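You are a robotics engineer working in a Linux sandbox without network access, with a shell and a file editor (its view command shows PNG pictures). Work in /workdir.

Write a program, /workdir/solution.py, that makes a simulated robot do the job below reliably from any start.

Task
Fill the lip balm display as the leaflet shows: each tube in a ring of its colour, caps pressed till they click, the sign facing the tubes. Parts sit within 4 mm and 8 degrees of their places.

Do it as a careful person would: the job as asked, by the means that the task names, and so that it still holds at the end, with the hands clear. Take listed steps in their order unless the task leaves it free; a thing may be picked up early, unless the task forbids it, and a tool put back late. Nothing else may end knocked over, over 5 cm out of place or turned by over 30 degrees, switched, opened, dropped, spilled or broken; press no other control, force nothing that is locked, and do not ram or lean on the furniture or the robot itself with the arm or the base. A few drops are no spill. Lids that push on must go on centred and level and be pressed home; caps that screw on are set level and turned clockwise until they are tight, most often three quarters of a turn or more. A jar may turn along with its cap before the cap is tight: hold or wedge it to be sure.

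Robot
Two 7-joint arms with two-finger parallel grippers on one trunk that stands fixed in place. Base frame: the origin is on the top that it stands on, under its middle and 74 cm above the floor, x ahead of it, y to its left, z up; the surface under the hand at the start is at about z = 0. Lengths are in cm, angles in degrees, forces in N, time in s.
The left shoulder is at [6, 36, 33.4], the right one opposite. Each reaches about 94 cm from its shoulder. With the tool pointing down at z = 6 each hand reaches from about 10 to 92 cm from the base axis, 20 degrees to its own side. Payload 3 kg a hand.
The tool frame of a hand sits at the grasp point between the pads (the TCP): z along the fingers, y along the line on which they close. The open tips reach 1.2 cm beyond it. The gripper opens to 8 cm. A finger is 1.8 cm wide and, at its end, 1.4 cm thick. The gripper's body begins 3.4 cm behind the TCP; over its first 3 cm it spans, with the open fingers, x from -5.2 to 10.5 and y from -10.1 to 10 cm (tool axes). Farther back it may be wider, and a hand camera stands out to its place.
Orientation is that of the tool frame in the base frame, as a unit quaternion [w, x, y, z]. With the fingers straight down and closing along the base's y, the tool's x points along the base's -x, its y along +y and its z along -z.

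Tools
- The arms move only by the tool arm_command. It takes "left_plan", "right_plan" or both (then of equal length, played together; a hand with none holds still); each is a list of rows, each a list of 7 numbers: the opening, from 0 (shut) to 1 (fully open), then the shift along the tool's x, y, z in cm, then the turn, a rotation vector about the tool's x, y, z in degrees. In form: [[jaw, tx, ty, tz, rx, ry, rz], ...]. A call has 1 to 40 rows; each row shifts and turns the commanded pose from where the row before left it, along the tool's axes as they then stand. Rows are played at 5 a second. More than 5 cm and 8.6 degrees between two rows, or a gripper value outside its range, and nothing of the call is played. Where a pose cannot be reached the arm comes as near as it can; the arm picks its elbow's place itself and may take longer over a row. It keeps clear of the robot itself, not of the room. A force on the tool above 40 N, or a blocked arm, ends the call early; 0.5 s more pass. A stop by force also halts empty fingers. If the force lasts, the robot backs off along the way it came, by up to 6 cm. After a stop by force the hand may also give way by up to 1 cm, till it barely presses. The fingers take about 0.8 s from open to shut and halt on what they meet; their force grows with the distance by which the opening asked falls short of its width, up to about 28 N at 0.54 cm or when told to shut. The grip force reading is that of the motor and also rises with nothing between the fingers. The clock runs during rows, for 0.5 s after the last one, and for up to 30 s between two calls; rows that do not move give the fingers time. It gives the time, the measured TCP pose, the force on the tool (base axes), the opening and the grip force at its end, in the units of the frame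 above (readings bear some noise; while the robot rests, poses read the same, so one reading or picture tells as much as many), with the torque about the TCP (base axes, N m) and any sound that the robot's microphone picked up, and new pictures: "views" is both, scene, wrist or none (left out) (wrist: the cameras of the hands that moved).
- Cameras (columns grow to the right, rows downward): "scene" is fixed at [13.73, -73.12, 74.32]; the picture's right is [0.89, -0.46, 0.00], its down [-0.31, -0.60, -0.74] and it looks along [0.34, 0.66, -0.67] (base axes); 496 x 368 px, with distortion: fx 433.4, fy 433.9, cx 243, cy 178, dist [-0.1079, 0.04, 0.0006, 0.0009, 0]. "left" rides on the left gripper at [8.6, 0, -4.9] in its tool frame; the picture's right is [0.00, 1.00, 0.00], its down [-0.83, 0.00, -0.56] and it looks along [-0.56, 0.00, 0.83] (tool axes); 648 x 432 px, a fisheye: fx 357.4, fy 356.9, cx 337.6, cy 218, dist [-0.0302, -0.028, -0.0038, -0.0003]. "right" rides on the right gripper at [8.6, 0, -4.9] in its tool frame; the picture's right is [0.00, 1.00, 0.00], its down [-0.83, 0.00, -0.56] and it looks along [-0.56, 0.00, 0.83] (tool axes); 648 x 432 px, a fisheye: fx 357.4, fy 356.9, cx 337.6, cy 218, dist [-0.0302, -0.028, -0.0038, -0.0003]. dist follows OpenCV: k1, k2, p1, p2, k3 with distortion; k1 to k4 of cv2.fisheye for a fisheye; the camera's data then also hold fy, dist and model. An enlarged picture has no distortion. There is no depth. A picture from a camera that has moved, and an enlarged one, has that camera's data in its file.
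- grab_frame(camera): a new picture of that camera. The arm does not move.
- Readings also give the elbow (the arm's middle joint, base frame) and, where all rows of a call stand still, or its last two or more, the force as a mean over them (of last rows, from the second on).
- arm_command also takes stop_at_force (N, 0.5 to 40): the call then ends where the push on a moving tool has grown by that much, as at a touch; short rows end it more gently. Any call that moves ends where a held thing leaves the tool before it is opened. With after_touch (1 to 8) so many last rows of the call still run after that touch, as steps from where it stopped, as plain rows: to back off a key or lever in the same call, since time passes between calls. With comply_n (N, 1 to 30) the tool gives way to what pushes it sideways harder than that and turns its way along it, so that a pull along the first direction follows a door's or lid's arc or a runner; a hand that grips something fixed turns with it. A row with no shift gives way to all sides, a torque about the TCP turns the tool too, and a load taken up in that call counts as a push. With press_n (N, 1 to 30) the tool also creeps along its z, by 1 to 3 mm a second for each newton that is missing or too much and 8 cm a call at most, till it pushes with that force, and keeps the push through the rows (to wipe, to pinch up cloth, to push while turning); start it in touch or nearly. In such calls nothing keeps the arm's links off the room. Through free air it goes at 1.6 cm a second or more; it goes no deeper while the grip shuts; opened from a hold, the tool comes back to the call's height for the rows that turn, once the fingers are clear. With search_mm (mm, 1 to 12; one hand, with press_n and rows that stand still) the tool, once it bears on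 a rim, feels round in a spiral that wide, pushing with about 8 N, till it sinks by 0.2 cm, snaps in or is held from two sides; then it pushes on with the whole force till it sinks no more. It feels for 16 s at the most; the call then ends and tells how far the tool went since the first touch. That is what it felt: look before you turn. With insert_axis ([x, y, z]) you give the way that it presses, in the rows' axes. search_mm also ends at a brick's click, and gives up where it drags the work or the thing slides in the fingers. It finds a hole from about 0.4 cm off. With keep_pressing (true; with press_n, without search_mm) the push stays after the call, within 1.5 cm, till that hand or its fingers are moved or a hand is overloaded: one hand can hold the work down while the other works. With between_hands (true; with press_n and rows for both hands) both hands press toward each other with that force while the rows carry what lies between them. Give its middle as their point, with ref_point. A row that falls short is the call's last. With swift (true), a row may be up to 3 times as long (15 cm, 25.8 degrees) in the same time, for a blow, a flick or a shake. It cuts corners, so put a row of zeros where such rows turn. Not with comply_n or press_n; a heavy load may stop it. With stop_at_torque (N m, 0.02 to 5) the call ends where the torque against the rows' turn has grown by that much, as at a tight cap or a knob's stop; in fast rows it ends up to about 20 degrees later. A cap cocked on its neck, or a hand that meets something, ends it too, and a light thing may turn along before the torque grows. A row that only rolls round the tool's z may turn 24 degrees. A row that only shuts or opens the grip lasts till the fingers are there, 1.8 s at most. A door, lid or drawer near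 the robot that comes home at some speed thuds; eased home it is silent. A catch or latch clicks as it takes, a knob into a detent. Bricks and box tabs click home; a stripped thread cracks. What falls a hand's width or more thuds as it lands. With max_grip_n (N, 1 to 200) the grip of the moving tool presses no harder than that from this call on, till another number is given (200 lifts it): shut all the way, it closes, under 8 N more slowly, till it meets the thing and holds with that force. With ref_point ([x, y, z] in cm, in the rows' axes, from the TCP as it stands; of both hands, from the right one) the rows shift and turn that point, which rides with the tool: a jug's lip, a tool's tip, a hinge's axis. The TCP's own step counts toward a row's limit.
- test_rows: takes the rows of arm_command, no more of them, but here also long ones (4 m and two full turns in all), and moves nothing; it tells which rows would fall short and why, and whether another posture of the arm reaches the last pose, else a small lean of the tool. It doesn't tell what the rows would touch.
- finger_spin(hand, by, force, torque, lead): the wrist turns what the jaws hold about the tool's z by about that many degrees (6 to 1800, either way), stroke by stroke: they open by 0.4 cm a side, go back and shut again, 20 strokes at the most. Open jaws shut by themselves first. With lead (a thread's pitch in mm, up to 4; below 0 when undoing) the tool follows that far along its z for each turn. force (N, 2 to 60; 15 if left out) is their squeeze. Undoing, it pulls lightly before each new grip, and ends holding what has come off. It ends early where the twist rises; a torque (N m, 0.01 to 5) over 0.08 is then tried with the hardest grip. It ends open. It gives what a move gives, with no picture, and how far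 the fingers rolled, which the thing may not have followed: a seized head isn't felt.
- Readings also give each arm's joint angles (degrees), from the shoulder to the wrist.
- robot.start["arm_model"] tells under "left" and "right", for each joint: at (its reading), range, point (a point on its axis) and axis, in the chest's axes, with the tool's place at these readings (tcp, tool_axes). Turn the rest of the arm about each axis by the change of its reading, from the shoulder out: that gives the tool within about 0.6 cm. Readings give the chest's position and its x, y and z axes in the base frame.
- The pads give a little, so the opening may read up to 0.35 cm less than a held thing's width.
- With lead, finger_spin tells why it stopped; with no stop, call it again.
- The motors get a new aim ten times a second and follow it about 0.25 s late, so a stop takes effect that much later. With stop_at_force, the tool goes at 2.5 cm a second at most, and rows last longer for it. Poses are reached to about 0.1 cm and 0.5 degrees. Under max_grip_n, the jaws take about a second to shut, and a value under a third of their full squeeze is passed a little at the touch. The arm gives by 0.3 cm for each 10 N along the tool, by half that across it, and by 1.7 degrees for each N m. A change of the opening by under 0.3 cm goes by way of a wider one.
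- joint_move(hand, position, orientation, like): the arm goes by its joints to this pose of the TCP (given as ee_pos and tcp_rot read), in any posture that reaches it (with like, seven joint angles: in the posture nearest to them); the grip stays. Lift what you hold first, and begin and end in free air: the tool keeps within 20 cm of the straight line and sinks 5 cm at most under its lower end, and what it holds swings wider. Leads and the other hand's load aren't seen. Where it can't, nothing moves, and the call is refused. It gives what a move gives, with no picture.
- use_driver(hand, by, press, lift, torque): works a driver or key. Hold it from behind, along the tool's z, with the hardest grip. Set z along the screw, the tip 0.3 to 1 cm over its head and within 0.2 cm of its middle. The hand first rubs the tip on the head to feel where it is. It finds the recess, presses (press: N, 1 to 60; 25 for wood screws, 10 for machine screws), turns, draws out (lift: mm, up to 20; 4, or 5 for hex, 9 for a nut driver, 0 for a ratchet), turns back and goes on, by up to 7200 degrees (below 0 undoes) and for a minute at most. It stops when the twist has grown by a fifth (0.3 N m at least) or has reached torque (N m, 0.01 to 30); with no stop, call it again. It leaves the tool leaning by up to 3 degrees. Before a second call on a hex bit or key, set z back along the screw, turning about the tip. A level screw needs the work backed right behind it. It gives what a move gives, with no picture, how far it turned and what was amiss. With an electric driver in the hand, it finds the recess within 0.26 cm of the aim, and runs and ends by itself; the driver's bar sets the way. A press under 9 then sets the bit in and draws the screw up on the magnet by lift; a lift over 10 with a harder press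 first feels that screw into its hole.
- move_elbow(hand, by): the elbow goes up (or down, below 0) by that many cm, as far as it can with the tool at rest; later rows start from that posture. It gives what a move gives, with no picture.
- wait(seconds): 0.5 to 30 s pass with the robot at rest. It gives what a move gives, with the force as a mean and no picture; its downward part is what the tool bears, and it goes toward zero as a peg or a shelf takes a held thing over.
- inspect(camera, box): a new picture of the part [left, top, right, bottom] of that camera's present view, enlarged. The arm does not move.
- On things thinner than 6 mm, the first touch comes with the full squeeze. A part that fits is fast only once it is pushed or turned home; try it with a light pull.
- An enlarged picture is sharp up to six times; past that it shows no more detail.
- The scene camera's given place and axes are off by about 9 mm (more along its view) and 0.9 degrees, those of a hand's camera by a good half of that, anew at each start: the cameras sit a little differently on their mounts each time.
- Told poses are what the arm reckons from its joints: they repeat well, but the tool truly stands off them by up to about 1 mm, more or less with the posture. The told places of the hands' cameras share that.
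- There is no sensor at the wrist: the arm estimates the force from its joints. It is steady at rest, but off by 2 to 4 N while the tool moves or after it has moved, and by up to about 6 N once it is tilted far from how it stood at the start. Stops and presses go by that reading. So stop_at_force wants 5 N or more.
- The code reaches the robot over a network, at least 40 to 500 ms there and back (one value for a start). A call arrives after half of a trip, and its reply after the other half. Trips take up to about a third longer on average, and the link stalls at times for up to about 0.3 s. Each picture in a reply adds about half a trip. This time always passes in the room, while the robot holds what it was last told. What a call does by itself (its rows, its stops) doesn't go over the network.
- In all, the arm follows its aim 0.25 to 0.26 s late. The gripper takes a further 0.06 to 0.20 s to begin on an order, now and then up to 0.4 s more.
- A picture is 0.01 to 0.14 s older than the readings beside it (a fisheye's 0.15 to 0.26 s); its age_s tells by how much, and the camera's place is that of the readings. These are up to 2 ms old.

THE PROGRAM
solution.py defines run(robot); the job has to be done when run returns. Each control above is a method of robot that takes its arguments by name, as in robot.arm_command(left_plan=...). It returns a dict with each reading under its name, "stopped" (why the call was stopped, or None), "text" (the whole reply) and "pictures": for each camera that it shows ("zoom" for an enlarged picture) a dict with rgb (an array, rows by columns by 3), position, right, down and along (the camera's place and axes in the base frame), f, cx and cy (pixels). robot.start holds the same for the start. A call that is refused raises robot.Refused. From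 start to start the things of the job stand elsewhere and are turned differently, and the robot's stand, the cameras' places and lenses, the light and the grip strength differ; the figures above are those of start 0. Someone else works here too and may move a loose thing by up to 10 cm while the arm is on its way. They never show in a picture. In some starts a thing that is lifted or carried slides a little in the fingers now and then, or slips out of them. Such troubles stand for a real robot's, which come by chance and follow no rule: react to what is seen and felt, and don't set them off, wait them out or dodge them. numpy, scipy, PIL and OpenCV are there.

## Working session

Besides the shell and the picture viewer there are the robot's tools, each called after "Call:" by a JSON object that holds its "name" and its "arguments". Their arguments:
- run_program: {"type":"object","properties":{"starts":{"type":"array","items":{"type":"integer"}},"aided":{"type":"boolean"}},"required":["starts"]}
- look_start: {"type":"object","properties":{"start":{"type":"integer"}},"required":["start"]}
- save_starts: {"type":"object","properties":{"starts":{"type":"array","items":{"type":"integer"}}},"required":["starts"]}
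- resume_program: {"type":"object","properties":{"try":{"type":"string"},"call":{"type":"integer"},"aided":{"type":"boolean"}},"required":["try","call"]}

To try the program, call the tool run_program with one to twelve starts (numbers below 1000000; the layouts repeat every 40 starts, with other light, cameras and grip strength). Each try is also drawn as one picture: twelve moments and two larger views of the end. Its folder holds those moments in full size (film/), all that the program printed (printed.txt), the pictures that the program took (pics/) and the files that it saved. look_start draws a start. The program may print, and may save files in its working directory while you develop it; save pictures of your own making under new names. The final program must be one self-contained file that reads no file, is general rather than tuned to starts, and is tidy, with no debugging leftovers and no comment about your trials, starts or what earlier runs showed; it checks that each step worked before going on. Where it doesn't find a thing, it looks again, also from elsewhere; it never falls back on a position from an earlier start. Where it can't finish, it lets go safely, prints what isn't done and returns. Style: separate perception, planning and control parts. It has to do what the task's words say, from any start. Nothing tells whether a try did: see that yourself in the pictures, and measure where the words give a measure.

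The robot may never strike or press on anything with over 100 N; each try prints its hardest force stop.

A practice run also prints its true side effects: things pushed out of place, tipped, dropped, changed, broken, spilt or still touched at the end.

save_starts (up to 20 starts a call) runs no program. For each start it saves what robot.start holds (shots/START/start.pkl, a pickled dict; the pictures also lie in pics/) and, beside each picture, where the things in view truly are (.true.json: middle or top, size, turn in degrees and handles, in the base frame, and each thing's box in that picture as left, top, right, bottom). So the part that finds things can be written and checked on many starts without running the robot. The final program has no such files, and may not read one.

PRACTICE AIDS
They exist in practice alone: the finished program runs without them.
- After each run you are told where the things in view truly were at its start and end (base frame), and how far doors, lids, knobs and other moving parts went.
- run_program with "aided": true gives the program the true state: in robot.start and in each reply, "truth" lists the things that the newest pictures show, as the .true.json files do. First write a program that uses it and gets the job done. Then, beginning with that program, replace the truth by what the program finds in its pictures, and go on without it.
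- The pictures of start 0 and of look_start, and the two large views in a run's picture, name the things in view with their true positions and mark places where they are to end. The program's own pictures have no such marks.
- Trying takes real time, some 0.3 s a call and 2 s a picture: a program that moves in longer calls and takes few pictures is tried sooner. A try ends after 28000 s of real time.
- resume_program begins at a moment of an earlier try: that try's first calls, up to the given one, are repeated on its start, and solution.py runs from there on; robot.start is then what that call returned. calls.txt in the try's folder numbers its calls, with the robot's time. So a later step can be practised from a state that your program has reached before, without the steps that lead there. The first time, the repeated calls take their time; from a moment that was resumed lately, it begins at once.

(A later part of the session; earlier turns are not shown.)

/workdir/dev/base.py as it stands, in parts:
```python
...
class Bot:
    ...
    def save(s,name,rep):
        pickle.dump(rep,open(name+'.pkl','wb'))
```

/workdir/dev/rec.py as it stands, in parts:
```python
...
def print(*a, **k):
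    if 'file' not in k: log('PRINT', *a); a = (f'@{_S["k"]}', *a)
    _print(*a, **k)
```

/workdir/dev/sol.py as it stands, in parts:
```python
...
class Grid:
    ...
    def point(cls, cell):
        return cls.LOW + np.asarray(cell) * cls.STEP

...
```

Call:
{"name": "run_program", "arguments": {"starts": [280,281,282,283,284,285,286,287,288,289], "aided": false}}

```text
start 280: the program ran to its end; ended at 852 s after 468 calls; force stops 0; side effects: none; picture: runs/027_start280/film.png
truly, at the start (base frame, cm): display block middle [35.5, -5.5, 2.3], turned -90.0 degrees; orange lip balm middle [18.3, -14.3, 3.0], turned 28.0 degrees; purple lip balm middle [21.9, -28.6, 3.0], turned 140.0 degrees; purple lip balm middle [46.8, -28.0, 3.5], turned 97.0 degrees; orange lip balm middle [25.1, -11.5, 3.0], turned 28.0 degrees; green lip balm middle [46.6, -12.0, 3.0], turned 35.0 degrees; orange lip balm middle [38.1, -19.9, 3.0], turned 167.0 degrees; green lip balm middle [27.9, -29.1, 3.5], turned 38.0 degrees; lip balm sign middle [42.3, 27.3, 6.5], turned -86.0 degrees; lip balm cap middle [31.1, 8.5, 1.1], turned 102.0 degrees; lip balm cap middle [45.5, 3.3, 1.1], turned -175.0 degrees; lip balm cap middle [49.6, -4.5, 1.1], turned 62.0 degrees; lip balm cap middle [45.1, 25.5, 1.6], turned -62.0 degrees; lip balm cap middle [18.8, 6.2, 1.1], turned -30.0 degrees; lip balm cap middle [30.4, 12.9, 1.1], turned -114.0 degrees; lip balm cap middle [44.9, 7.7, 1.1], turned -106.0 degrees
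truly, at the end (base frame, cm): display block middle [35.5, -5.5, 2.3], turned -90.0 degrees; orange lip balm middle [31.3, -5.5, 4.2], turned -22.0 degrees; purple lip balm middle [36.5, -7.8, 6.0], turned -163.0 degrees; purple lip balm middle [36.5, -3.2, 6.0], turned 156.0 degrees; orange lip balm middle [36.5, -12.4, 6.0], turned 78.0 degrees; green lip balm middle [31.3, -0.9, 4.2], turned -175.0 degrees; orange lip balm middle [36.5, 1.4, 6.0], turned 177.0 degrees; green lip balm middle [31.3, -10.1, 4.2], turned -22.0 degrees; lip balm sign middle [40.9, -5.4, 9.0], turned -90.0 degrees; lip balm cap middle [36.5, -3.2, 8.7], turned 91.0 degrees; lip balm cap middle [36.5, -7.8, 8.7], turned -96.0 degrees; lip balm cap middle [31.3, -0.9, 6.9], turned -87.0 degrees; lip balm cap middle [31.3, -10.1, 6.9], turned -62.0 degrees; lip balm cap middle [31.3, -5.5, 6.9], turned -70.0 degrees; lip balm cap middle [36.5, -12.4, 8.7], turned -134.0 degrees; lip balm cap middle [36.5, 1.4, 8.7], turned -76.0 degrees
The display is filled.

start 281: the program ran to its end; ended at 892 s after 541 calls; force stops 0; side effects: none; picture: runs/027_start281/film.png
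truly, at the start (base frame, cm): display block middle [26.1, -8.8, 2.3], turned -18.0 degrees; orange lip balm middle [49.6, -37.3, 3.0], turned -61.0 degrees; purple lip balm middle [41.0, -3.9, 3.0], turned 24.0 degrees; purple lip balm middle [32.9, -36.0, 3.5], turned -47.0 degrees; orange lip balm middle [50.2, -27.9, 3.0], turned 83.0 degrees; green lip balm middle [36.6, -24.2, 3.0], turned -114.0 degrees; orange lip balm middle [27.6, -21.7, 3.0], turned -15.0 degrees; green lip balm middle [24.2, -41.3, 3.5], turned -49.0 degrees; lip balm sign middle [43.5, 18.5, 6.5], turned -90.0 degrees; lip balm cap middle [41.1, 30.4, 1.1], turned -76.0 degrees; lip balm cap middle [51.9, 6.2, 1.1], turned 84.0 degrees; lip balm cap middle [37.1, 24.4, 1.6], turned -41.0 degrees; lip balm cap middle [45.7, 1.8, 1.1], turned 25.0 degrees; lip balm cap middle [30.6, 22.7, 1.6], turned -64.0 degrees; lip balm cap middle [41.7, 6.5, 1.1], turned 96.0 degrees; lip balm cap middle [39.1, 10.7, 1.6], turned -108.0 degrees
truly, at the end (base frame, cm): display block middle [26.1, -8.8, 2.3], turned -18.0 degrees; orange lip balm middle [32.9, -10.0, 6.0], turned 22.0 degrees; purple lip balm middle [24.1, -7.2, 6.0], turned -23.0 degrees; purple lip balm middle [28.5, -8.6, 6.0], turned -95.0 degrees; orange lip balm middle [19.8, -5.8, 6.0], turned 176.0 degrees; green lip balm middle [20.4, -11.5, 4.2], turned -112.0 degrees; orange lip balm middle [24.8, -12.9, 4.2], turned -11.0 degrees; green lip balm middle [29.2, -14.2, 4.2], turned 174.0 degrees; lip balm sign middle [27.7, -3.7, 9.0], turned -18.0 degrees; lip balm cap middle [20.4, -11.5, 6.9], turned -103.0 degrees; lip balm cap middle [19.8, -5.8, 8.7], turned -62.0 degrees; lip balm cap middle [32.9, -10.0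, 8.7], turned -107.0 degrees; lip balm cap middle [24.1, -7.2, 8.7], turned -12.0 degrees; lip balm cap middle [24.8, -12.9, 6.9], turned -44.0 degrees; lip balm cap middle [28.5, -8.6, 8.7], turned 29.0 degrees; lip balm cap middle [29.2, -14.2, 6.9], turned -66.0 degrees
the white cap is no longer as it was seen
the white cap slipped from the fingers
The display is filled.

start 282: the program ran to its end; ended at 1025 s after 580 calls; force stops 0; side effects: none; picture: runs/027_start282/film.png
truly, at the start (base frame, cm): display block middle [30.0, -10.4, 2.3], turned 91.0 degrees; orange lip balm middle [50.9, -40.8, 3.0], turned -117.0 degrees; purple lip balm middle [49.3, -15.2, 3.0], turned 59.0 degrees; purple lip balm middle [41.3, -17.7, 3.0], turned -138.0 degrees; orange lip balm middle [46.1, -43.5, 3.5], turned 74.0 degrees; green lip balm middle [31.1, -44.5, 3.5], turned -145.0 degrees; orange lip balm middle [33.4, -51.0, 3.0], turned 98.0 degrees; green lip balm middle [51.1, -33.0, 3.0], turned 122.0 degrees; lip balm sign middle [43.5, 18.5, 6.5], turned -90.0 degrees; lip balm cap middle [50.8, 6.0, 1.1], turned 1.0 degrees; lip balm cap middle [46.2, -5.7, 1.1], turned -36.0 degrees; lip balm cap middle [34.1, 5.9, 0.8], turned 95.0 degrees; lip balm cap middle [43.8, 30.8, 1.1], turned -109.0 degrees; lip balm cap middle [21.8, 5.7, 1.1], turned 20.0 degrees; lip balm cap middle [29.7, 13.2, 1.6], turned -16.0 degrees; display leaflet middle [64.2, -30.0, 13.3], turned -92.0 degrees
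truly, at the end (base frame, cm): display block middle [30.0, -10.4, 2.3], turned 91.0 degrees; orange lip balm middle [29.1, -17.4, 6.0], turned -66.0 degrees; purple lip balm middle [29.0, -12.7, 6.0], turned -10.0 degrees; purple lip balm middle [28.9, -8.1, 6.0], turned -128.0 degrees; orange lip balm middle [28.8, -3.6, 6.0], turned 145.0 degrees; green lip balm middle [34.1, -5.7, 4.2], turned -114.0 degrees; orange lip balm middle [34.2, -10.3, 4.2], turned 110.0 degrees; green lip balm middle [34.2, -14.9, 4.2], turned 103.0 degrees; lip balm sign middle [24.2, -10.5, 9.0], turned 91.0 degrees; lip balm cap middle [29.1, -17.4, 8.7], turned -27.0 degrees; lip balm cap middle [29.0, -12.7, 8.7], turned -54.0 degrees; lip balm cap middle [34.1, -5.7, 6.9], turned -174.0 degrees; lip balm cap middle [34.2, -10.3, 6.9], turned 76.0 degrees; lip balm cap middle [34.2, -14.9, 6.9], turned -173.0 degrees; lip balm cap middle [28.9, -8.1, 8.7], turned 6.0 degrees; lip balm cap middle [28.8, -3.6, 8.7], turned -84.0 degrees
The display is filled.

start 283: the program ran to its end; ended at 948 s after 490 calls; force stops 0; side effects: none; picture: runs/027_start283/film.png
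truly, at the start (base frame, cm): display block middle [30.2, -7.5, 2.3], turned 79.0 degrees; orange lip balm middle [43.2, -10.4, 3.0], turned 140.0 degrees; purple lip balm middle [39.3, -32.1, 3.5], turned 153.0 degrees; purple lip balm middle [47.6, -15.6, 3.0], turned 133.0 degrees; orange lip balm middle [20.1, -24.2, 3.0], turned 126.0 degrees; green lip balm middle [43.5, -51.8, 3.0], turned 78.0 degrees; orange lip balm middle [39.6, -26.2, 3.0], turned 61.0 degrees; green lip balm middle [51.5, -34.5, 3.0], turned 98.0 degrees; lip balm sign middle [43.5, 18.5, 6.5], turned -90.0 degrees; lip balm cap middle [32.5, 30.3, 1.1], turned 174.0 degrees; lip balm cap middle [21.1, 9.5, 1.1], turned 147.0 degrees; lip balm cap middle [54.5, -1.5, 1.1], turned -102.0 degrees; lip balm cap middle [29.1, 30.3, 1.1], turned 177.0 degrees; lip balm cap middle [50.5, 12.3, 1.1], turned 59.0 degrees; lip balm cap middle [37.9, 12.8, 1.6], turned -94.0 degrees; lip balm cap middle [25.6, 29.7, 1.1], turned -169.0 degrees
truly, at the end (base frame, cm): display block middle [30.2, -7.5, 2.3], turned 79.0 degrees; orange lip balm middle [27.9, -14.1, 6.0], turned 129.0 degrees; purple lip balm middle [29.7, -5.1, 6.0], turned 162.0 degrees; purple lip balm middle [28.8, -9.5, 6.0], turned 141.0 degrees; orange lip balm middle [34.4, -8.3, 4.2], turned 54.0 degrees; green lip balm middle [35.2, -3.8, 4.2], turned 46.0 degrees; orange lip balm middle [30.6, -0.6, 6.0], turned 69.0 degrees; green lip balm middle [33.5, -12.8, 4.2], turned 67.0 degrees; lip balm sign middle [24.9, -6.6, 9.0], turned 79.0 degrees; lip balm cap middle [34.4, -8.3, 6.9], turned 92.0 degrees; lip balm cap middle [29.7, -5.1, 8.7], turned 126.0 degrees; lip balm cap middle [28.8, -9.5, 8.7], turned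 -139.0 degrees; lip balm cap middle [35.2, -3.8, 6.9], turned -64.0 degrees; lip balm cap middle [27.9, -14.1, 8.7], turned 117.0 degrees; lip balm cap middle [30.6, -0.6, 8.7], turned -15.0 degrees; lip balm cap middle [33.5, -12.8, 6.9], turned -150.0 degrees
The display is filled.

start 284: the program ran to its end; ended at 1125 s after 597 calls; force stops 0; side effects: none; picture: runs/027_start284/film.png
truly, at the start (base frame, cm): display block middle [41.8, 16.8, 2.3], turned 177.0 degrees; orange lip balm middle [20.3, -1.1, 3.0], turned -13.0 degrees; purple lip balm middle [19.2, 5.3, 3.0], turned 22.0 degrees; purple lip balm middle [28.1, -4.3, 3.0], turned -14.0 degrees; orange lip balm middle [28.7, 3.1, 3.0], turned 4.0 degrees; green lip balm middle [50.0, 1.0, 3.0], turned 69.0 degrees; orange lip balm middle [38.0, -3.2, 3.0], turned -52.0 degrees; green lip balm middle [38.6, -23.9, 3.5], turned -127.0 degrees; lip balm sign middle [43.5, 38.5, 6.5], turned -90.0 degrees; lip balm cap middle [27.2, 18.4, 1.1], turned 130.0 degrees; lip balm cap middle [24.5, 42.1, 1.1], turned -110.0 degrees; lip balm cap middle [18.6, 32.7, 0.8], turned 145.0 degrees; lip balm cap middle [52.0, 31.7, 1.1], turned -85.0 degrees; lip balm cap middle [44.6, 26.8, 1.1], turned -107.0 degrees; lip balm cap middle [38.7, 37.6, 1.6], turned 104.0 degrees; lip balm cap middle [32.6, 3.2, 1.1], turned 169.0 degrees
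truly, at the end (base frame, cm): display block middle [41.8, 16.8, 2.3], turned 177.0 degrees; orange lip balm middle [42.0, 21.1, 4.2], turned -56.0 degrees; purple lip balm middle [39.4, 15.9, 6.0], turned 10.0 degrees; purple lip balm middle [44.1, 15.7, 6.0], turned 53.0 degrees; orange lip balm middle [34.9, 16.2, 6.0], turned 1.0 degrees; green lip balm middle [46.5, 20.8, 4.2], turned 126.0 degrees; orange lip balm middle [48.6, 15.5, 6.0], turned -25.0 degrees; green lip balm middle [37.4, 21.2, 4.2], turned -110.0 degrees; lip balm sign middle [41.5, 11.5, 9.0], turned 177.0 degrees; lip balm cap middle [39.4, 15.9, 8.7], turned -103.0 degrees; lip balm cap middle [42.0, 21.1, 6.9], turned 178.0 degrees; lip balm cap middle [37.4, 21.2, 6.9], turned -174.0 degrees; lip balm cap middle [48.6, 15.5, 8.7], turned -168.0 degrees; lip balm cap middle [46.5, 20.8, 6.9], turned -80.0 degrees; lip balm cap middle [34.9, 16.2, 8.7], turned -129.0 degrees; lip balm cap middle [44.1, 15.7, 8.7], turned -165.0 degrees
The display is filled.

start 285: the program ran to its end; ended at 1015 s after 516 calls; force stops 0; side effects: none; picture: runs/027_start285/film.png
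truly, at the start (base frame, cm): display block middle [41.9, 0.3, 2.3], turned -65.0 degrees; orange lip balm middle [41.1, -27.1, 3.5], turned -111.0 degrees; purple lip balm middle [31.9, -41.7, 3.0], turned 122.0 degrees; purple lip balm middle [28.3, -10.7, 3.0], turned 180.0 degrees; orange lip balm middle [38.2, -37.0, 3.5], turned 107.0 degrees; green lip balm middle [44.3, -16.9, 3.0], turned 77.0 degrees; orange lip balm middle [22.2, -25.2, 3.0], turned -150.0 degrees; green lip balm middle [51.1, -19.3, 3.0], turned 48.0 degrees; lip balm sign middle [43.9, 30.7, 6.5], turned -95.0 degrees; lip balm cap middle [41.8, 37.1, 1.6], turned -71.0 degrees; lip balm cap middle [32.1, 15.2, 1.1], turned 171.0 degrees; lip balm cap middle [22.2, 27.5, 1.1], turned -64.0 degrees; lip balm cap middle [50.0, 23.0, 0.8], turned -86.0 degrees; lip balm cap middle [24.8, 12.6, 1.1], turned -14.0 degrees; lip balm cap middle [52.7, 18.1, 1.1], turned -46.0 degrees; lip balm cap middle [18.7, 21.6, 1.1], turned 91.0 degrees
truly, at the end (base frame, cm): display block middle [41.9, 0.3, 2.3], turned -65.0 degrees; orange lip balm middle [39.9, 7.0, 6.0], turned -86.0 degrees; purple lip balm middle [43.7, -1.4, 6.0], turned 117.0 degrees; purple lip balm middle [41.8, 2.8, 6.0], turned -155.0 degrees; orange lip balm middle [45.6, -5.6, 6.0], turned 152.0 degrees; green lip balm middle [36.1, 2.7, 4.2], turned 1.0 degrees; orange lip balm middle [38.1, -1.5, 4.2], turned 166.0 degrees; green lip balm middle [40.0, -5.7, 4.2], turned -87.0 degrees; lip balm sign middle [46.9, 2.5, 9.0], turned -65.0 degrees; lip balm cap middle [38.1, -1.5, 6.9], turned -131.0 degrees; lip balm cap middle [41.8, 2.8, 8.7], turned 156.0 degrees; lip balm cap middle [36.1, 2.7, 6.9], turned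 -159.0 degrees; lip balm cap middle [40.0, -5.7, 6.9], turned 76.0 degrees; lip balm cap middle [43.7, -1.4, 8.7], turned -40.0 degrees; lip balm cap middle [39.9, 7.0, 8.7], turned 29.0 degrees; lip balm cap middle [45.6, -5.6, 8.7], turned 46.0 degrees
The display is filled.

start 286: the program ran to its end; ended at 693 s after 461 calls; force stops 0; side effects: none; picture: runs/027_start286/film.png
truly, at the start (base frame, cm): display block middle [37.3, -5.8, 2.3], turned 90.0 degrees; orange lip balm middle [42.3, -19.8, 3.0], turned 73.0 degrees; purple lip balm middle [47.8, -21.5, 3.0], turned 92.0 degrees; purple lip balm middle [25.0, -13.6, 3.0], turned -146.0 degrees; orange lip balm middle [34.9, -34.0, 3.5], turned 3.0 degrees; green lip balm middle [36.1, -39.5, 3.5], turned -60.0 degrees; orange lip balm middle [51.3, -0.2, 3.0], turned -38.0 degrees; green lip balm middle [48.4, -4.3, 3.0], turned -53.0 degrees; lip balm sign middle [43.5, 23.5, 6.5], turned -90.0 degrees; lip balm cap middle [30.6, 20.0, 1.6], turned -167.0 degrees; lip balm cap middle [25.0, -2.5, 1.1], turned -146.0 degrees; lip balm cap middle [28.6, 8.7, 1.1], turned 170.0 degrees; lip balm cap middle [18.8, -10.6, 1.1], turned 70.0 degrees; lip balm cap middle [19.4, 2.1, 1.1], turned 156.0 degrees; lip balm cap middle [26.7, 22.8, 1.6], turned -95.0 degrees; display leaflet middle [64.6, -27.9, 13.3], turned -90.0 degrees
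truly, at the end (base frame, cm): display block middle [37.3, -5.8, 2.3], turned 90.0 degrees; orange lip balm middle [36.2, 1.0, 6.0], turned 83.0 degrees; purple lip balm middle [36.3, -8.1, 6.0], turned 132.0 degrees; purple lip balm middle [36.3, -3.5, 6.0], turned -136.0 degrees; orange lip balm middle [41.5, -5.8, 4.2], turned -27.0 degrees; green lip balm middle [41.5, -1.2, 4.2], turned -49.0 degrees; orange lip balm middle [36.3, -12.7, 6.0], turned -57.0 degrees; green lip balm middle [41.5, -10.4, 4.2], turned -3.0 degrees; lip balm sign middle [31.5, -5.9, 9.0], turned 90.0 degrees; lip balm cap middle [41.5, -10.4, 6.9], turned 134.0 degrees; lip balm cap middle [36.3, -12.7, 8.7], turned 125.0 degrees; lip balm cap middle [36.3, -8.1, 8.7], turned 150.0 degrees; lip balm cap middle [36.2, 1.0, 8.7], turned 100.0 degrees; lip balm cap middle [41.5, -1.2, 6.9], turned -134.0 degrees; lip balm cap middle [36.3, -3.5, 8.7], turned 106.0 degrees; lip balm cap middle [41.5, -5.8, 6.9], turned -95.0 degrees
The display is filled.

start 287: the program ran to its end; ended at 1001 s after 523 calls; force stops 0; side effects: none; picture: runs/027_start287/film.png
truly, at the start (base frame, cm): display block middle [34.8, -16.8, 2.3], turned 175.0 degrees; orange lip balm middle [38.1, -51.5, 3.0], turned 11.0 degrees; purple lip balm middle [48.4, -24.2, 3.0], turned 80.0 degrees; purple lip balm middle [49.8, -47.6, 3.0], turned -66.0 degrees; orange lip balm middle [21.2, -34.7, 3.0], turned -38.0 degrees; green lip balm middle [32.5, -47.3, 3.5], turned 73.0 degrees; orange lip balm middle [38.2, -0.3, 3.0], turned 25.0 degrees; green lip balm middle [21.7, -39.1, 3.0], turned -5.0 degrees; lip balm sign middle [43.5, 18.5, 6.5], turned -90.0 degrees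; lip balm cap middle [47.1, 0.5, 1.1], turned -150.0 degrees; lip balm cap middle [33.2, 11.4, 1.6], turned 46.0 degrees; lip balm cap middle [37.6, 4.3, 1.1], turned 162.0 degrees; lip balm cap middle [31.5, 30.8, 1.1], turned -103.0 degrees; display leaflet middle [62.9, -27.3, 13.3], turned -88.0 degrees; yellow parts tray middle [36.5, -39.5, 1.0], turned -90.0 degrees; pink sock middle [61.5, 10.9, 1.6], its own corners (two of the hem, then the upper outer ends) [[68.4, 9.8, 1.0], [57.7, 8.9, 4.9], [65.8, 10.7, 0.2], [65.9, 5.2, 0.9]], the middle of its top edge [61.1, 15.3, 0.1], 40% lying open
truly, at the end (base frame, cm): display block middle [34.8, -16.8, 2.3], turned 175.0 degrees; orange lip balm middle [27.9, -17.3, 6.0], turned 17.0 degrees; purple lip balm middle [32.4, -17.7, 6.0], turned -46.0 degrees; purple lip balm middle [37.1, -18.0, 6.0], turned -51.0 degrees; orange lip balm middle [35.2, -12.7, 4.2], turned 38.0 degrees; green lip balm middle [39.8, -13.0, 4.2], turned 158.0 degrees; orange lip balm middle [41.6, -18.4, 6.0], turned 11.0 degrees; green lip balm middle [30.5, -12.3, 4.2], turned 71.0 degrees; lip balm sign middle [34.3, -22.2, 9.0], turned 175.0 degrees; lip balm cap middle [37.1, -18.0, 8.7], turned 166.0 degrees; lip balm cap middle [35.2, -12.7, 6.9], turned -158.0 degrees; lip balm cap middle [32.4, -17.7, 8.7], turned 18.0 degrees; lip balm cap middle [27.9, -17.3, 8.7], turned 22.0 degrees; lip balm cap middle [30.5, -12.3, 6.9], turned -31.0 degrees; lip balm cap middle [41.6, -18.4, 8.7], turned 148.0 degrees; lip balm cap middle [39.8, -13.0, 6.9], turned -117.0 degrees
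the pictures of the display do not agree
The display is filled.

start 288: the program ran to its end; ended at 868 s after 493 calls; force stops 0; side effects: none; picture: runs/027_start288/film.png
truly, at the start (base frame, cm): display block middle [29.3, -16.7, 2.3], turned 4.0 degrees; orange lip balm middle [29.9, -46.0, 3.5], turned -173.0 degrees; purple lip balm middle [50.3, -8.2, 3.0], turned -7.0 degrees; purple lip balm middle [43.9, -26.1, 3.0], turned -16.0 degrees; orange lip balm middle [52.0, -34.9, 3.0], turned 76.0 degrees; green lip balm middle [21.0, -35.7, 3.0], turned -38.0 degrees; orange lip balm middle [20.3, -6.5, 3.0], turned -104.0 degrees; green lip balm middle [41.0, -48.5, 3.5], turned 20.0 degrees; lip balm sign middle [43.5, 18.5, 6.5], turned -90.0 degrees; lip balm cap middle [23.6, 19.0, 1.1], turned -145.0 degrees; lip balm cap middle [13.7, 10.3, 1.1], turned 69.0 degrees; lip balm cap middle [32.8, 31.4, 1.1], turned 113.0 degrees; lip balm cap middle [27.0, 5.8, 1.1], turned 57.0 degrees; lip balm cap middle [14.5, 22.0, 1.1], turned -28.0 degrees; lip balm cap middle [30.6, -3.2, 1.1], turned 166.0 degrees; lip balm cap middle [39.5, 11.6, 1.6], turned -12.0 degrees
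truly, at the end (base frame, cm): display block middle [29.3, -16.7, 2.3], turned 4.0 degrees; orange lip balm middle [29.5, -20.8, 4.2], turned 122.0 degrees; purple lip balm middle [26.9, -15.8, 6.0], turned -82.0 degrees; purple lip balm middle [31.5, -15.4, 6.0], turned -52.0 degrees; orange lip balm middle [36.0, -15.1, 6.0], turned 110.0 degrees; green lip balm middle [34.2, -20.5, 4.2], turned -123.0 degrees; orange lip balm middle [22.4, -16.2, 6.0], turned -102.0 degrees; green lip balm middle [25.0, -21.2, 4.2], turned -125.0 degrees; lip balm sign middle [29.0, -11.2, 9.0], turned 4.0 degrees; lip balm cap middle [31.5, -15.4, 8.7], turned 178.0 degrees; lip balm cap middle [25.0, -21.2, 6.9], turned 173.0 degrees; lip balm cap middle [36.0, -15.1, 8.7], turned 67.0 degrees; lip balm cap middle [26.9, -15.8, 8.7], turned 31.0 degrees; lip balm cap middle [34.2, -20.5, 6.9], turned -3.0 degrees; lip balm cap middle [22.4, -16.2, 8.7], turned 150.0 degrees; lip balm cap middle [29.5, -20.8, 6.9], turned 52.0 degrees
the white cap is no longer as it was seen
The display is filled.

start 289: the program ran to its end; ended at 1084 s after 589 calls; force stops 0; side effects: none; picture: runs/027_start289/film.png
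truly, at the start (base frame, cm): display block middle [18.6, 3.0, 2.3], turned -119.0 degrees; orange lip balm middle [20.6, -34.5, 3.0], turned 136.0 degrees; purple lip balm middle [37.6, -8.8, 3.0], turned -159.0 degrees; purple lip balm middle [51.1, -2.8, 3.0], turned 39.0 degrees; orange lip balm middle [32.1, -45.3, 3.0], turned -159.0 degrees; green lip balm middle [45.0, -10.7, 3.0], turned 172.0 degrees; orange lip balm middle [51.7, -42.1, 3.0], turned -130.0 degrees; green lip balm middle [32.0, -35.0, 3.5], turned 115.0 degrees; lip balm sign middle [40.3, 27.5, 6.5], turned -90.0 degrees; lip balm cap middle [35.9, 40.3, 1.1], turned 166.0 degrees; lip balm cap middle [55.7, 12.8, 1.1], turned 10.0 degrees; lip balm cap middle [42.1, 4.6, 1.1], turned 49.0 degrees; lip balm cap middle [42.6, 12.8, 1.1], turned 40.0 degrees; lip balm cap middle [45.1, 23.5, 1.1], turned -146.0 degrees; lip balm cap middle [43.8, -6.9, 1.1], turned 64.0 degrees; lip balm cap middle [53.8, 18.7, 1.1], turned 158.0 degrees
truly, at the end (base frame, cm): display block middle [18.6, 3.0, 2.3], turned -119.0 degrees; orange lip balm middle [15.0, 5.1, 4.2], turned 72.0 degrees; purple lip balm middle [18.3, 0.5, 6.0], turned 169.0 degrees; purple lip balm middle [20.6, 4.5, 6.0], turned 151.0 degrees; orange lip balm middle [16.1, -3.5, 6.0], turned 95.0 degrees; green lip balm middle [17.2, 9.1, 4.2], turned -117.0 degrees; orange lip balm middle [22.8, 8.6, 6.0], turned -60.0 degrees; green lip balm middle [12.7, 1.1, 4.2], turned 137.0 degrees; lip balm sign middle [23.4, 0.4, 9.0], turned -119.0 degrees; lip balm cap middle [15.0, 5.1, 6.9], turned -34.0 degrees; lip balm cap middle [22.8, 8.6, 8.7], turned 20.0 degrees; lip balm cap middle [16.1, -3.5, 8.7], turned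 -19.0 degrees; lip balm cap middle [18.3, 0.5, 8.7], turned -9.0 degrees; lip balm cap middle [12.7, 1.1, 6.9], turned 48.0 degrees; lip balm cap middle [17.2, 9.1, 6.9], turned -45.0 degrees; lip balm cap middle [20.6, 4.5, 8.7], turned -171.0 degrees
The display is filled.
```

```bash
cd /workdir/runs/027_start287; ls; ls film | head -20; head -5 calls.txt | cut -c1-200
```

```text
calls.txt
film
film.png
pics
printed.txt
solution.py
00_0s.png
01_37s.png
02_72s.png
03_122s.png
04_184s.png
05_239s.png
06_332s.png
07_415s.png
08_580s.png
09_797s.png
10_885s.png
11_1001s.png
1 1.5 s arm_command
2 5.0 s arm_command
3 6.6 s arm_command
4 10.1 s arm_command
5 10.4 s grab_frame
```

View /workdir/runs/027_start281/film.png

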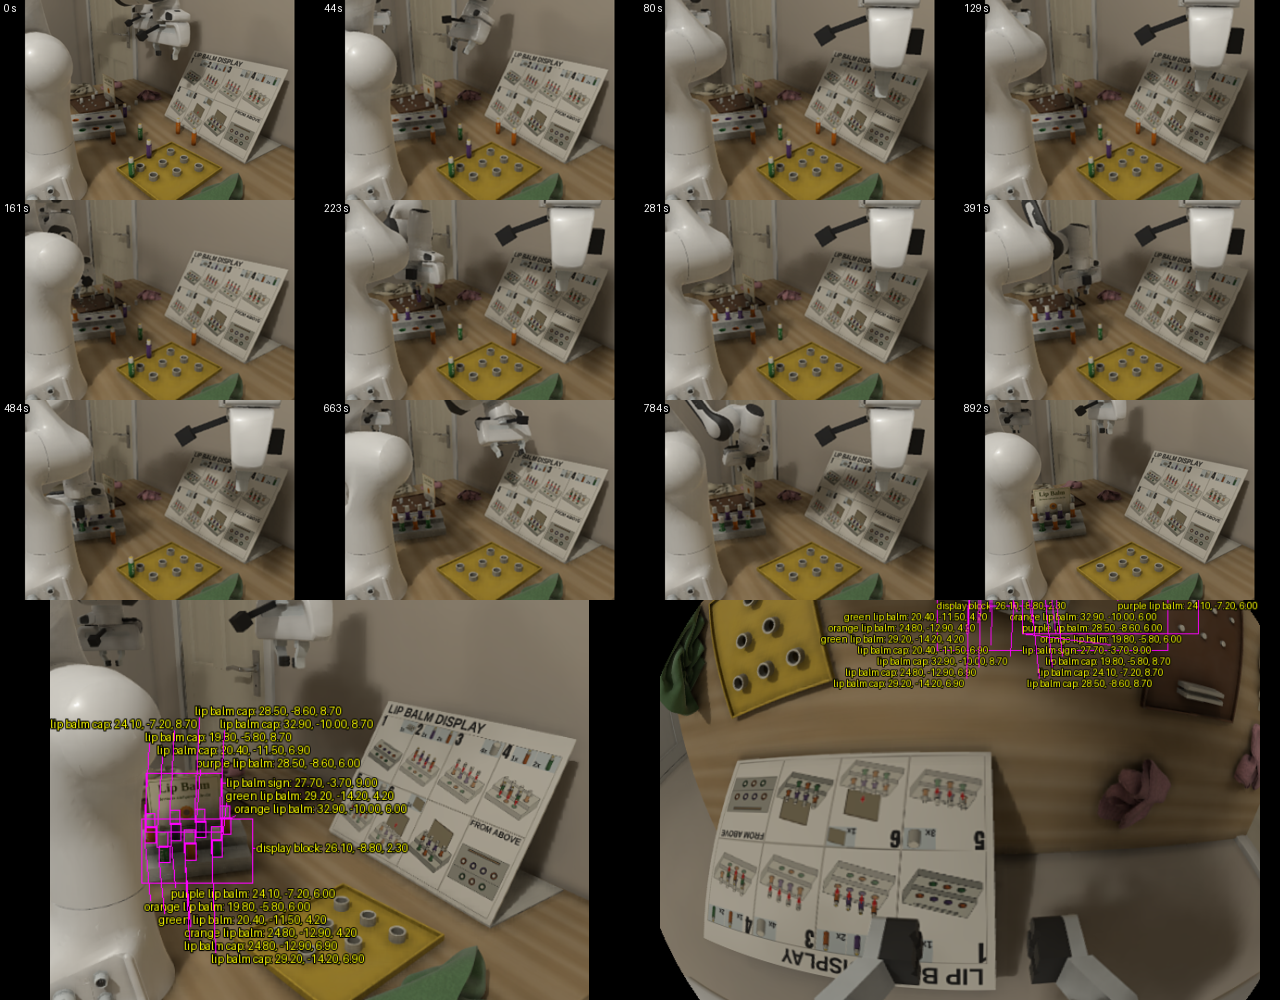

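```bash
cd /workdir/dev; cat > chk.py <<'E'
import sys, numpy as np
R=np.array([(u,1.0) for u in (-6.9,-2.3,2.3,6.9)]+[(u,-4.2) for u in (-4.6,0,4.6)]); COL='oppogog'
for line in sys.stdin:
    if not line.strip(): continue
    n,b,t,s,c=line.split('|'); bx,by,yaw=map(float,b.split()); a=np.radians(yaw)
    M=np.array([[np.cos(a),-np.sin(a)],[np.sin(a),np.cos(a)]]); P=R@M.T+[bx,by]
    worst=0; used=set(); ok=True
    for w in t.split(';'):
        k,*v=w.split(); v=np.array(v,float); i=np.linalg.norm(P-v[:2],axis=1).argmin(); used.add(('t',i))
        worst=max(worst,np.linalg.norm(np.r_[P[i],6.0 if i<4 else 4.2]-v)); ok&=COL[i]==k
    wc=0
    for w in c.split(';'):
        v=np.array(w.split(),float); i=np.linalg.norm(P-v[:2],axis=1).argmin(); used.add(('c',i))
        wc=max(wc,np.linalg.norm(np.r_[P[i],8.7 if i<4 else 6.9]-v))
    sx,sy,sz,syaw=map(float,s.split()); d=(np.array([sx,sy])-[bx,by])@M-[0,5.6]
    print(n,'colours',ok,'filled',len(used),'tube %.2f cap %.2f'%(worst,wc),'sign',d.round(2),sz,'dyaw',syaw-yaw)
E
python chk.py <<'E'
280|35.5 -5.5 -90|o 31.3 -5.5 4.2;p 36.5 -7.8 6;p 36.5 -3.2 6;o 36.5 -12.4 6;g 31.3 -0.9 4.2;o 36.5 1.4 6;g 31.3 -10.1 4.2|40.9 -5.4 9 -90|36.5 -3.2 8.7;36.5 -7.8 8.7;31.3 -0.9 6.9;31.3 -10.1 6.9;31.3 -5.5 6.9;36.5 -12.4 8.7;36.5 1.4 8.7
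281|26.1 -8.8 -18|o 32.9 -10 6;p 24.1 -7.2 6;p 28.5 -8.6 6;o 19.8 -5.8 6;g 20.4 -11.5 4.2;o 24.8 -12.9 4.2;g 29.2 -14.2 4.2|27.7 -3.7 9 -18|20.4 -11.5 6.9;19.8 -5.8 8.7;32.9 -10 8.7;24.1 -7.2 8.7;24.8 -12.9 6.9;28.5 -8.6 8.7;29.2 -14.2 6.9
282|30 -10.4 91|o 29.1 -17.4 6;p 29 -12.7 6;p 28.9 -8.1 6;o 28.8 -3.6 6;g 34.1 -5.7 4.2;o 34.2 -10.3 4.2;g 34.2 -14.9 4.2|24.2 -10.5 9 91|29.1 -17.4 8.7;29 -12.7 8.7;34.1 -5.7 6.9;34.2 -10.3 6.9;34.2 -14.9 6.9;28.9 -8.1 8.7;28.8 -3.6 8.7
283|30.2 -7.5 79|o 27.9 -14.1 6;p 29.7 -5.1 6;p 28.8 -9.5 6;o 34.4 -8.3 4.2;g 35.2 -3.8 4.2;o 30.6 -0.6 6;g 33.5 -12.8 4.2|24.9 -6.6 9 79|34.4 -8.3 6.9;29.7 -5.1 8.7;28.8 -9.5 8.7;35.2 -3.8 6.9;27.9 -14.1 8.7;30.6 -0.6 8.7;33.5 -12.8 6.9
284|41.8 16.8 177|o 42 21.1 4.2;p 39.4 15.9 6;p 44.1 15.7 6;o 34.9 16.2 6;g 46.5 20.8 4.2;o 48.6 15.5 6;g 37.4 21.2 4.2|41.5 11.5 9 177|39.4 15.9 8.7;42 21.1 6.9;37.4 21.2 6.9;48.6 15.5 8.7;46.5 20.8 6.9;34.9 16.2 8.7;44.1 15.7 8.7
285|41.9 0.3 -65|o 39.9 7 6;p 43.7 -1.4 6;p 41.8 2.8 6;o 45.6 -5.6 6;g 36.1 2.7 4.2;o 38.1 -1.5 4.2;g 40 -5.7 4.2|46.9 2.5 9 -65|38.1 -1.5 6.9;41.8 2.8 8.7;36.1 2.7 6.9;40 -5.7 6.9;43.7 -1.4 8.7;39.9 7 8.7;45.6 -5.6 8.7
286|37.3 -5.8 90|o 36.2 1 6;p 36.3 -8.1 6;p 36.3 -3.5 6;o 41.5 -5.8 4.2;g 41.5 -1.2 4.2;o 36.3 -12.7 6;g 41.5 -10.4 4.2|31.5 -5.9 9 90|41.5 -10.4 6.9;36.3 -12.7 8.7;36.3 -8.1 8.7;36.2 1 8.7;41.5 -1.2 6.9;36.3 -3.5 8.7;41.5 -5.8 6.9
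287|34.8 -16.8 175|o 27.9 -17.3 6;p 32.4 -17.7 6;p 37.1 -18 6;o 35.2 -12.7 4.2;g 39.8 -13 4.2;o 41.6 -18.4 6;g 30.5 -12.3 4.2|34.3 -22.2 9 175|37.1 -18 8.7;35.2 -12.7 6.9;32.4 -17.7 8.7;27.9 -17.3 8.7;30.5 -12.3 6.9;41.6 -18.4 8.7;39.8 -13 6.9
288|29.3 -16.7 4|o 29.5 -20.8 4.2;p 26.9 -15.8 6;p 31.5 -15.4 6;o 36 -15.1 6;g 34.2 -20.5 4.2;o 22.4 -16.2 6;g 25 -21.2 4.2|29 -11.2 9 4|31.5 -15.4 8.7;25 -21.2 6.9;36 -15.1 8.7;26.9 -15.8 8.7;34.2 -20.5 6.9;22.4 -16.2 8.7;29.5 -20.8 6.9
289|18.6 3 -119|o 15 5.1 4.2;p 18.3 0.5 6;p 20.6 4.5 6;o 16.1 -3.5 6;g 17.2 9.1 4.2;o 22.8 8.6 6;g 12.7 1.1 4.2|23.4 0.4 9 -119|15 5.1 6.9;22.8 8.6 8.7;16.1 -3.5 8.7;18.3 0.5 8.7;12.7 1.1 6.9;17.2 9.1 6.9;20.6 4.5 8.7
E
python - <<'E'
from PIL import Image, ImageDraw
import glob
ims=[]
for s in range(280,290):
    f=sorted(glob.glob(f'/workdir/runs/027_start{s}/pics/*.png'))[-1]
    im=Image.open(f).convert('RGB'); im=im.resize((380,380)); im=im.point(lambda v:min(255,int(v*1.4)))
    ImageDraw.Draw(im).text((4,4),str(s),fill='yellow'); ims.append(im)
S=Image.new('RGB',(380*5,760))
for k,im in enumerate(ims): S.paste(im,(380*(k%5),380*(k//5)))
S.save('/workdir/dev/v.png')
E
```

```text
280 colours True filled 14 tube 0.00 cap 0.00 sign [-0.1 -0.2] 9.0 dyaw 0.0
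281 colours True filled 14 tube 0.14 cap 0.14 sign [-0.05 -0.26] 9.0 dyaw 0.0
282 colours True filled 14 tube 0.11 cap 0.11 sign [0.  0.2] 9.0 dyaw 0.0
283 colours True filled 14 tube 0.09 cap 0.09 sign [-0.13 -0.23] 9.0 dyaw 0.0
284 colours True filled 14 tube 0.12 cap 0.12 sign [ 0.02 -0.29] 9.0 dyaw 0.0
285 colours True filled 14 tube 0.14 cap 0.14 sign [ 0.12 -0.14] 9.0 dyaw 0.0
286 colours True filled 14 tube 0.14 cap 0.14 sign [-0.1  0.2] 9.0 dyaw 0.0
287 colours True filled 14 tube 0.12 cap 0.12 sign [ 0.03 -0.18] 9.0 dyaw 0.0
288 colours True filled 14 tube 0.17 cap 0.17 sign [ 0.08 -0.09] 9.0 dyaw 0.0
289 colours True filled 14 tube 0.10 cap 0.10 sign [-0.05 -0.14] 9.0 dyaw 0.0
```

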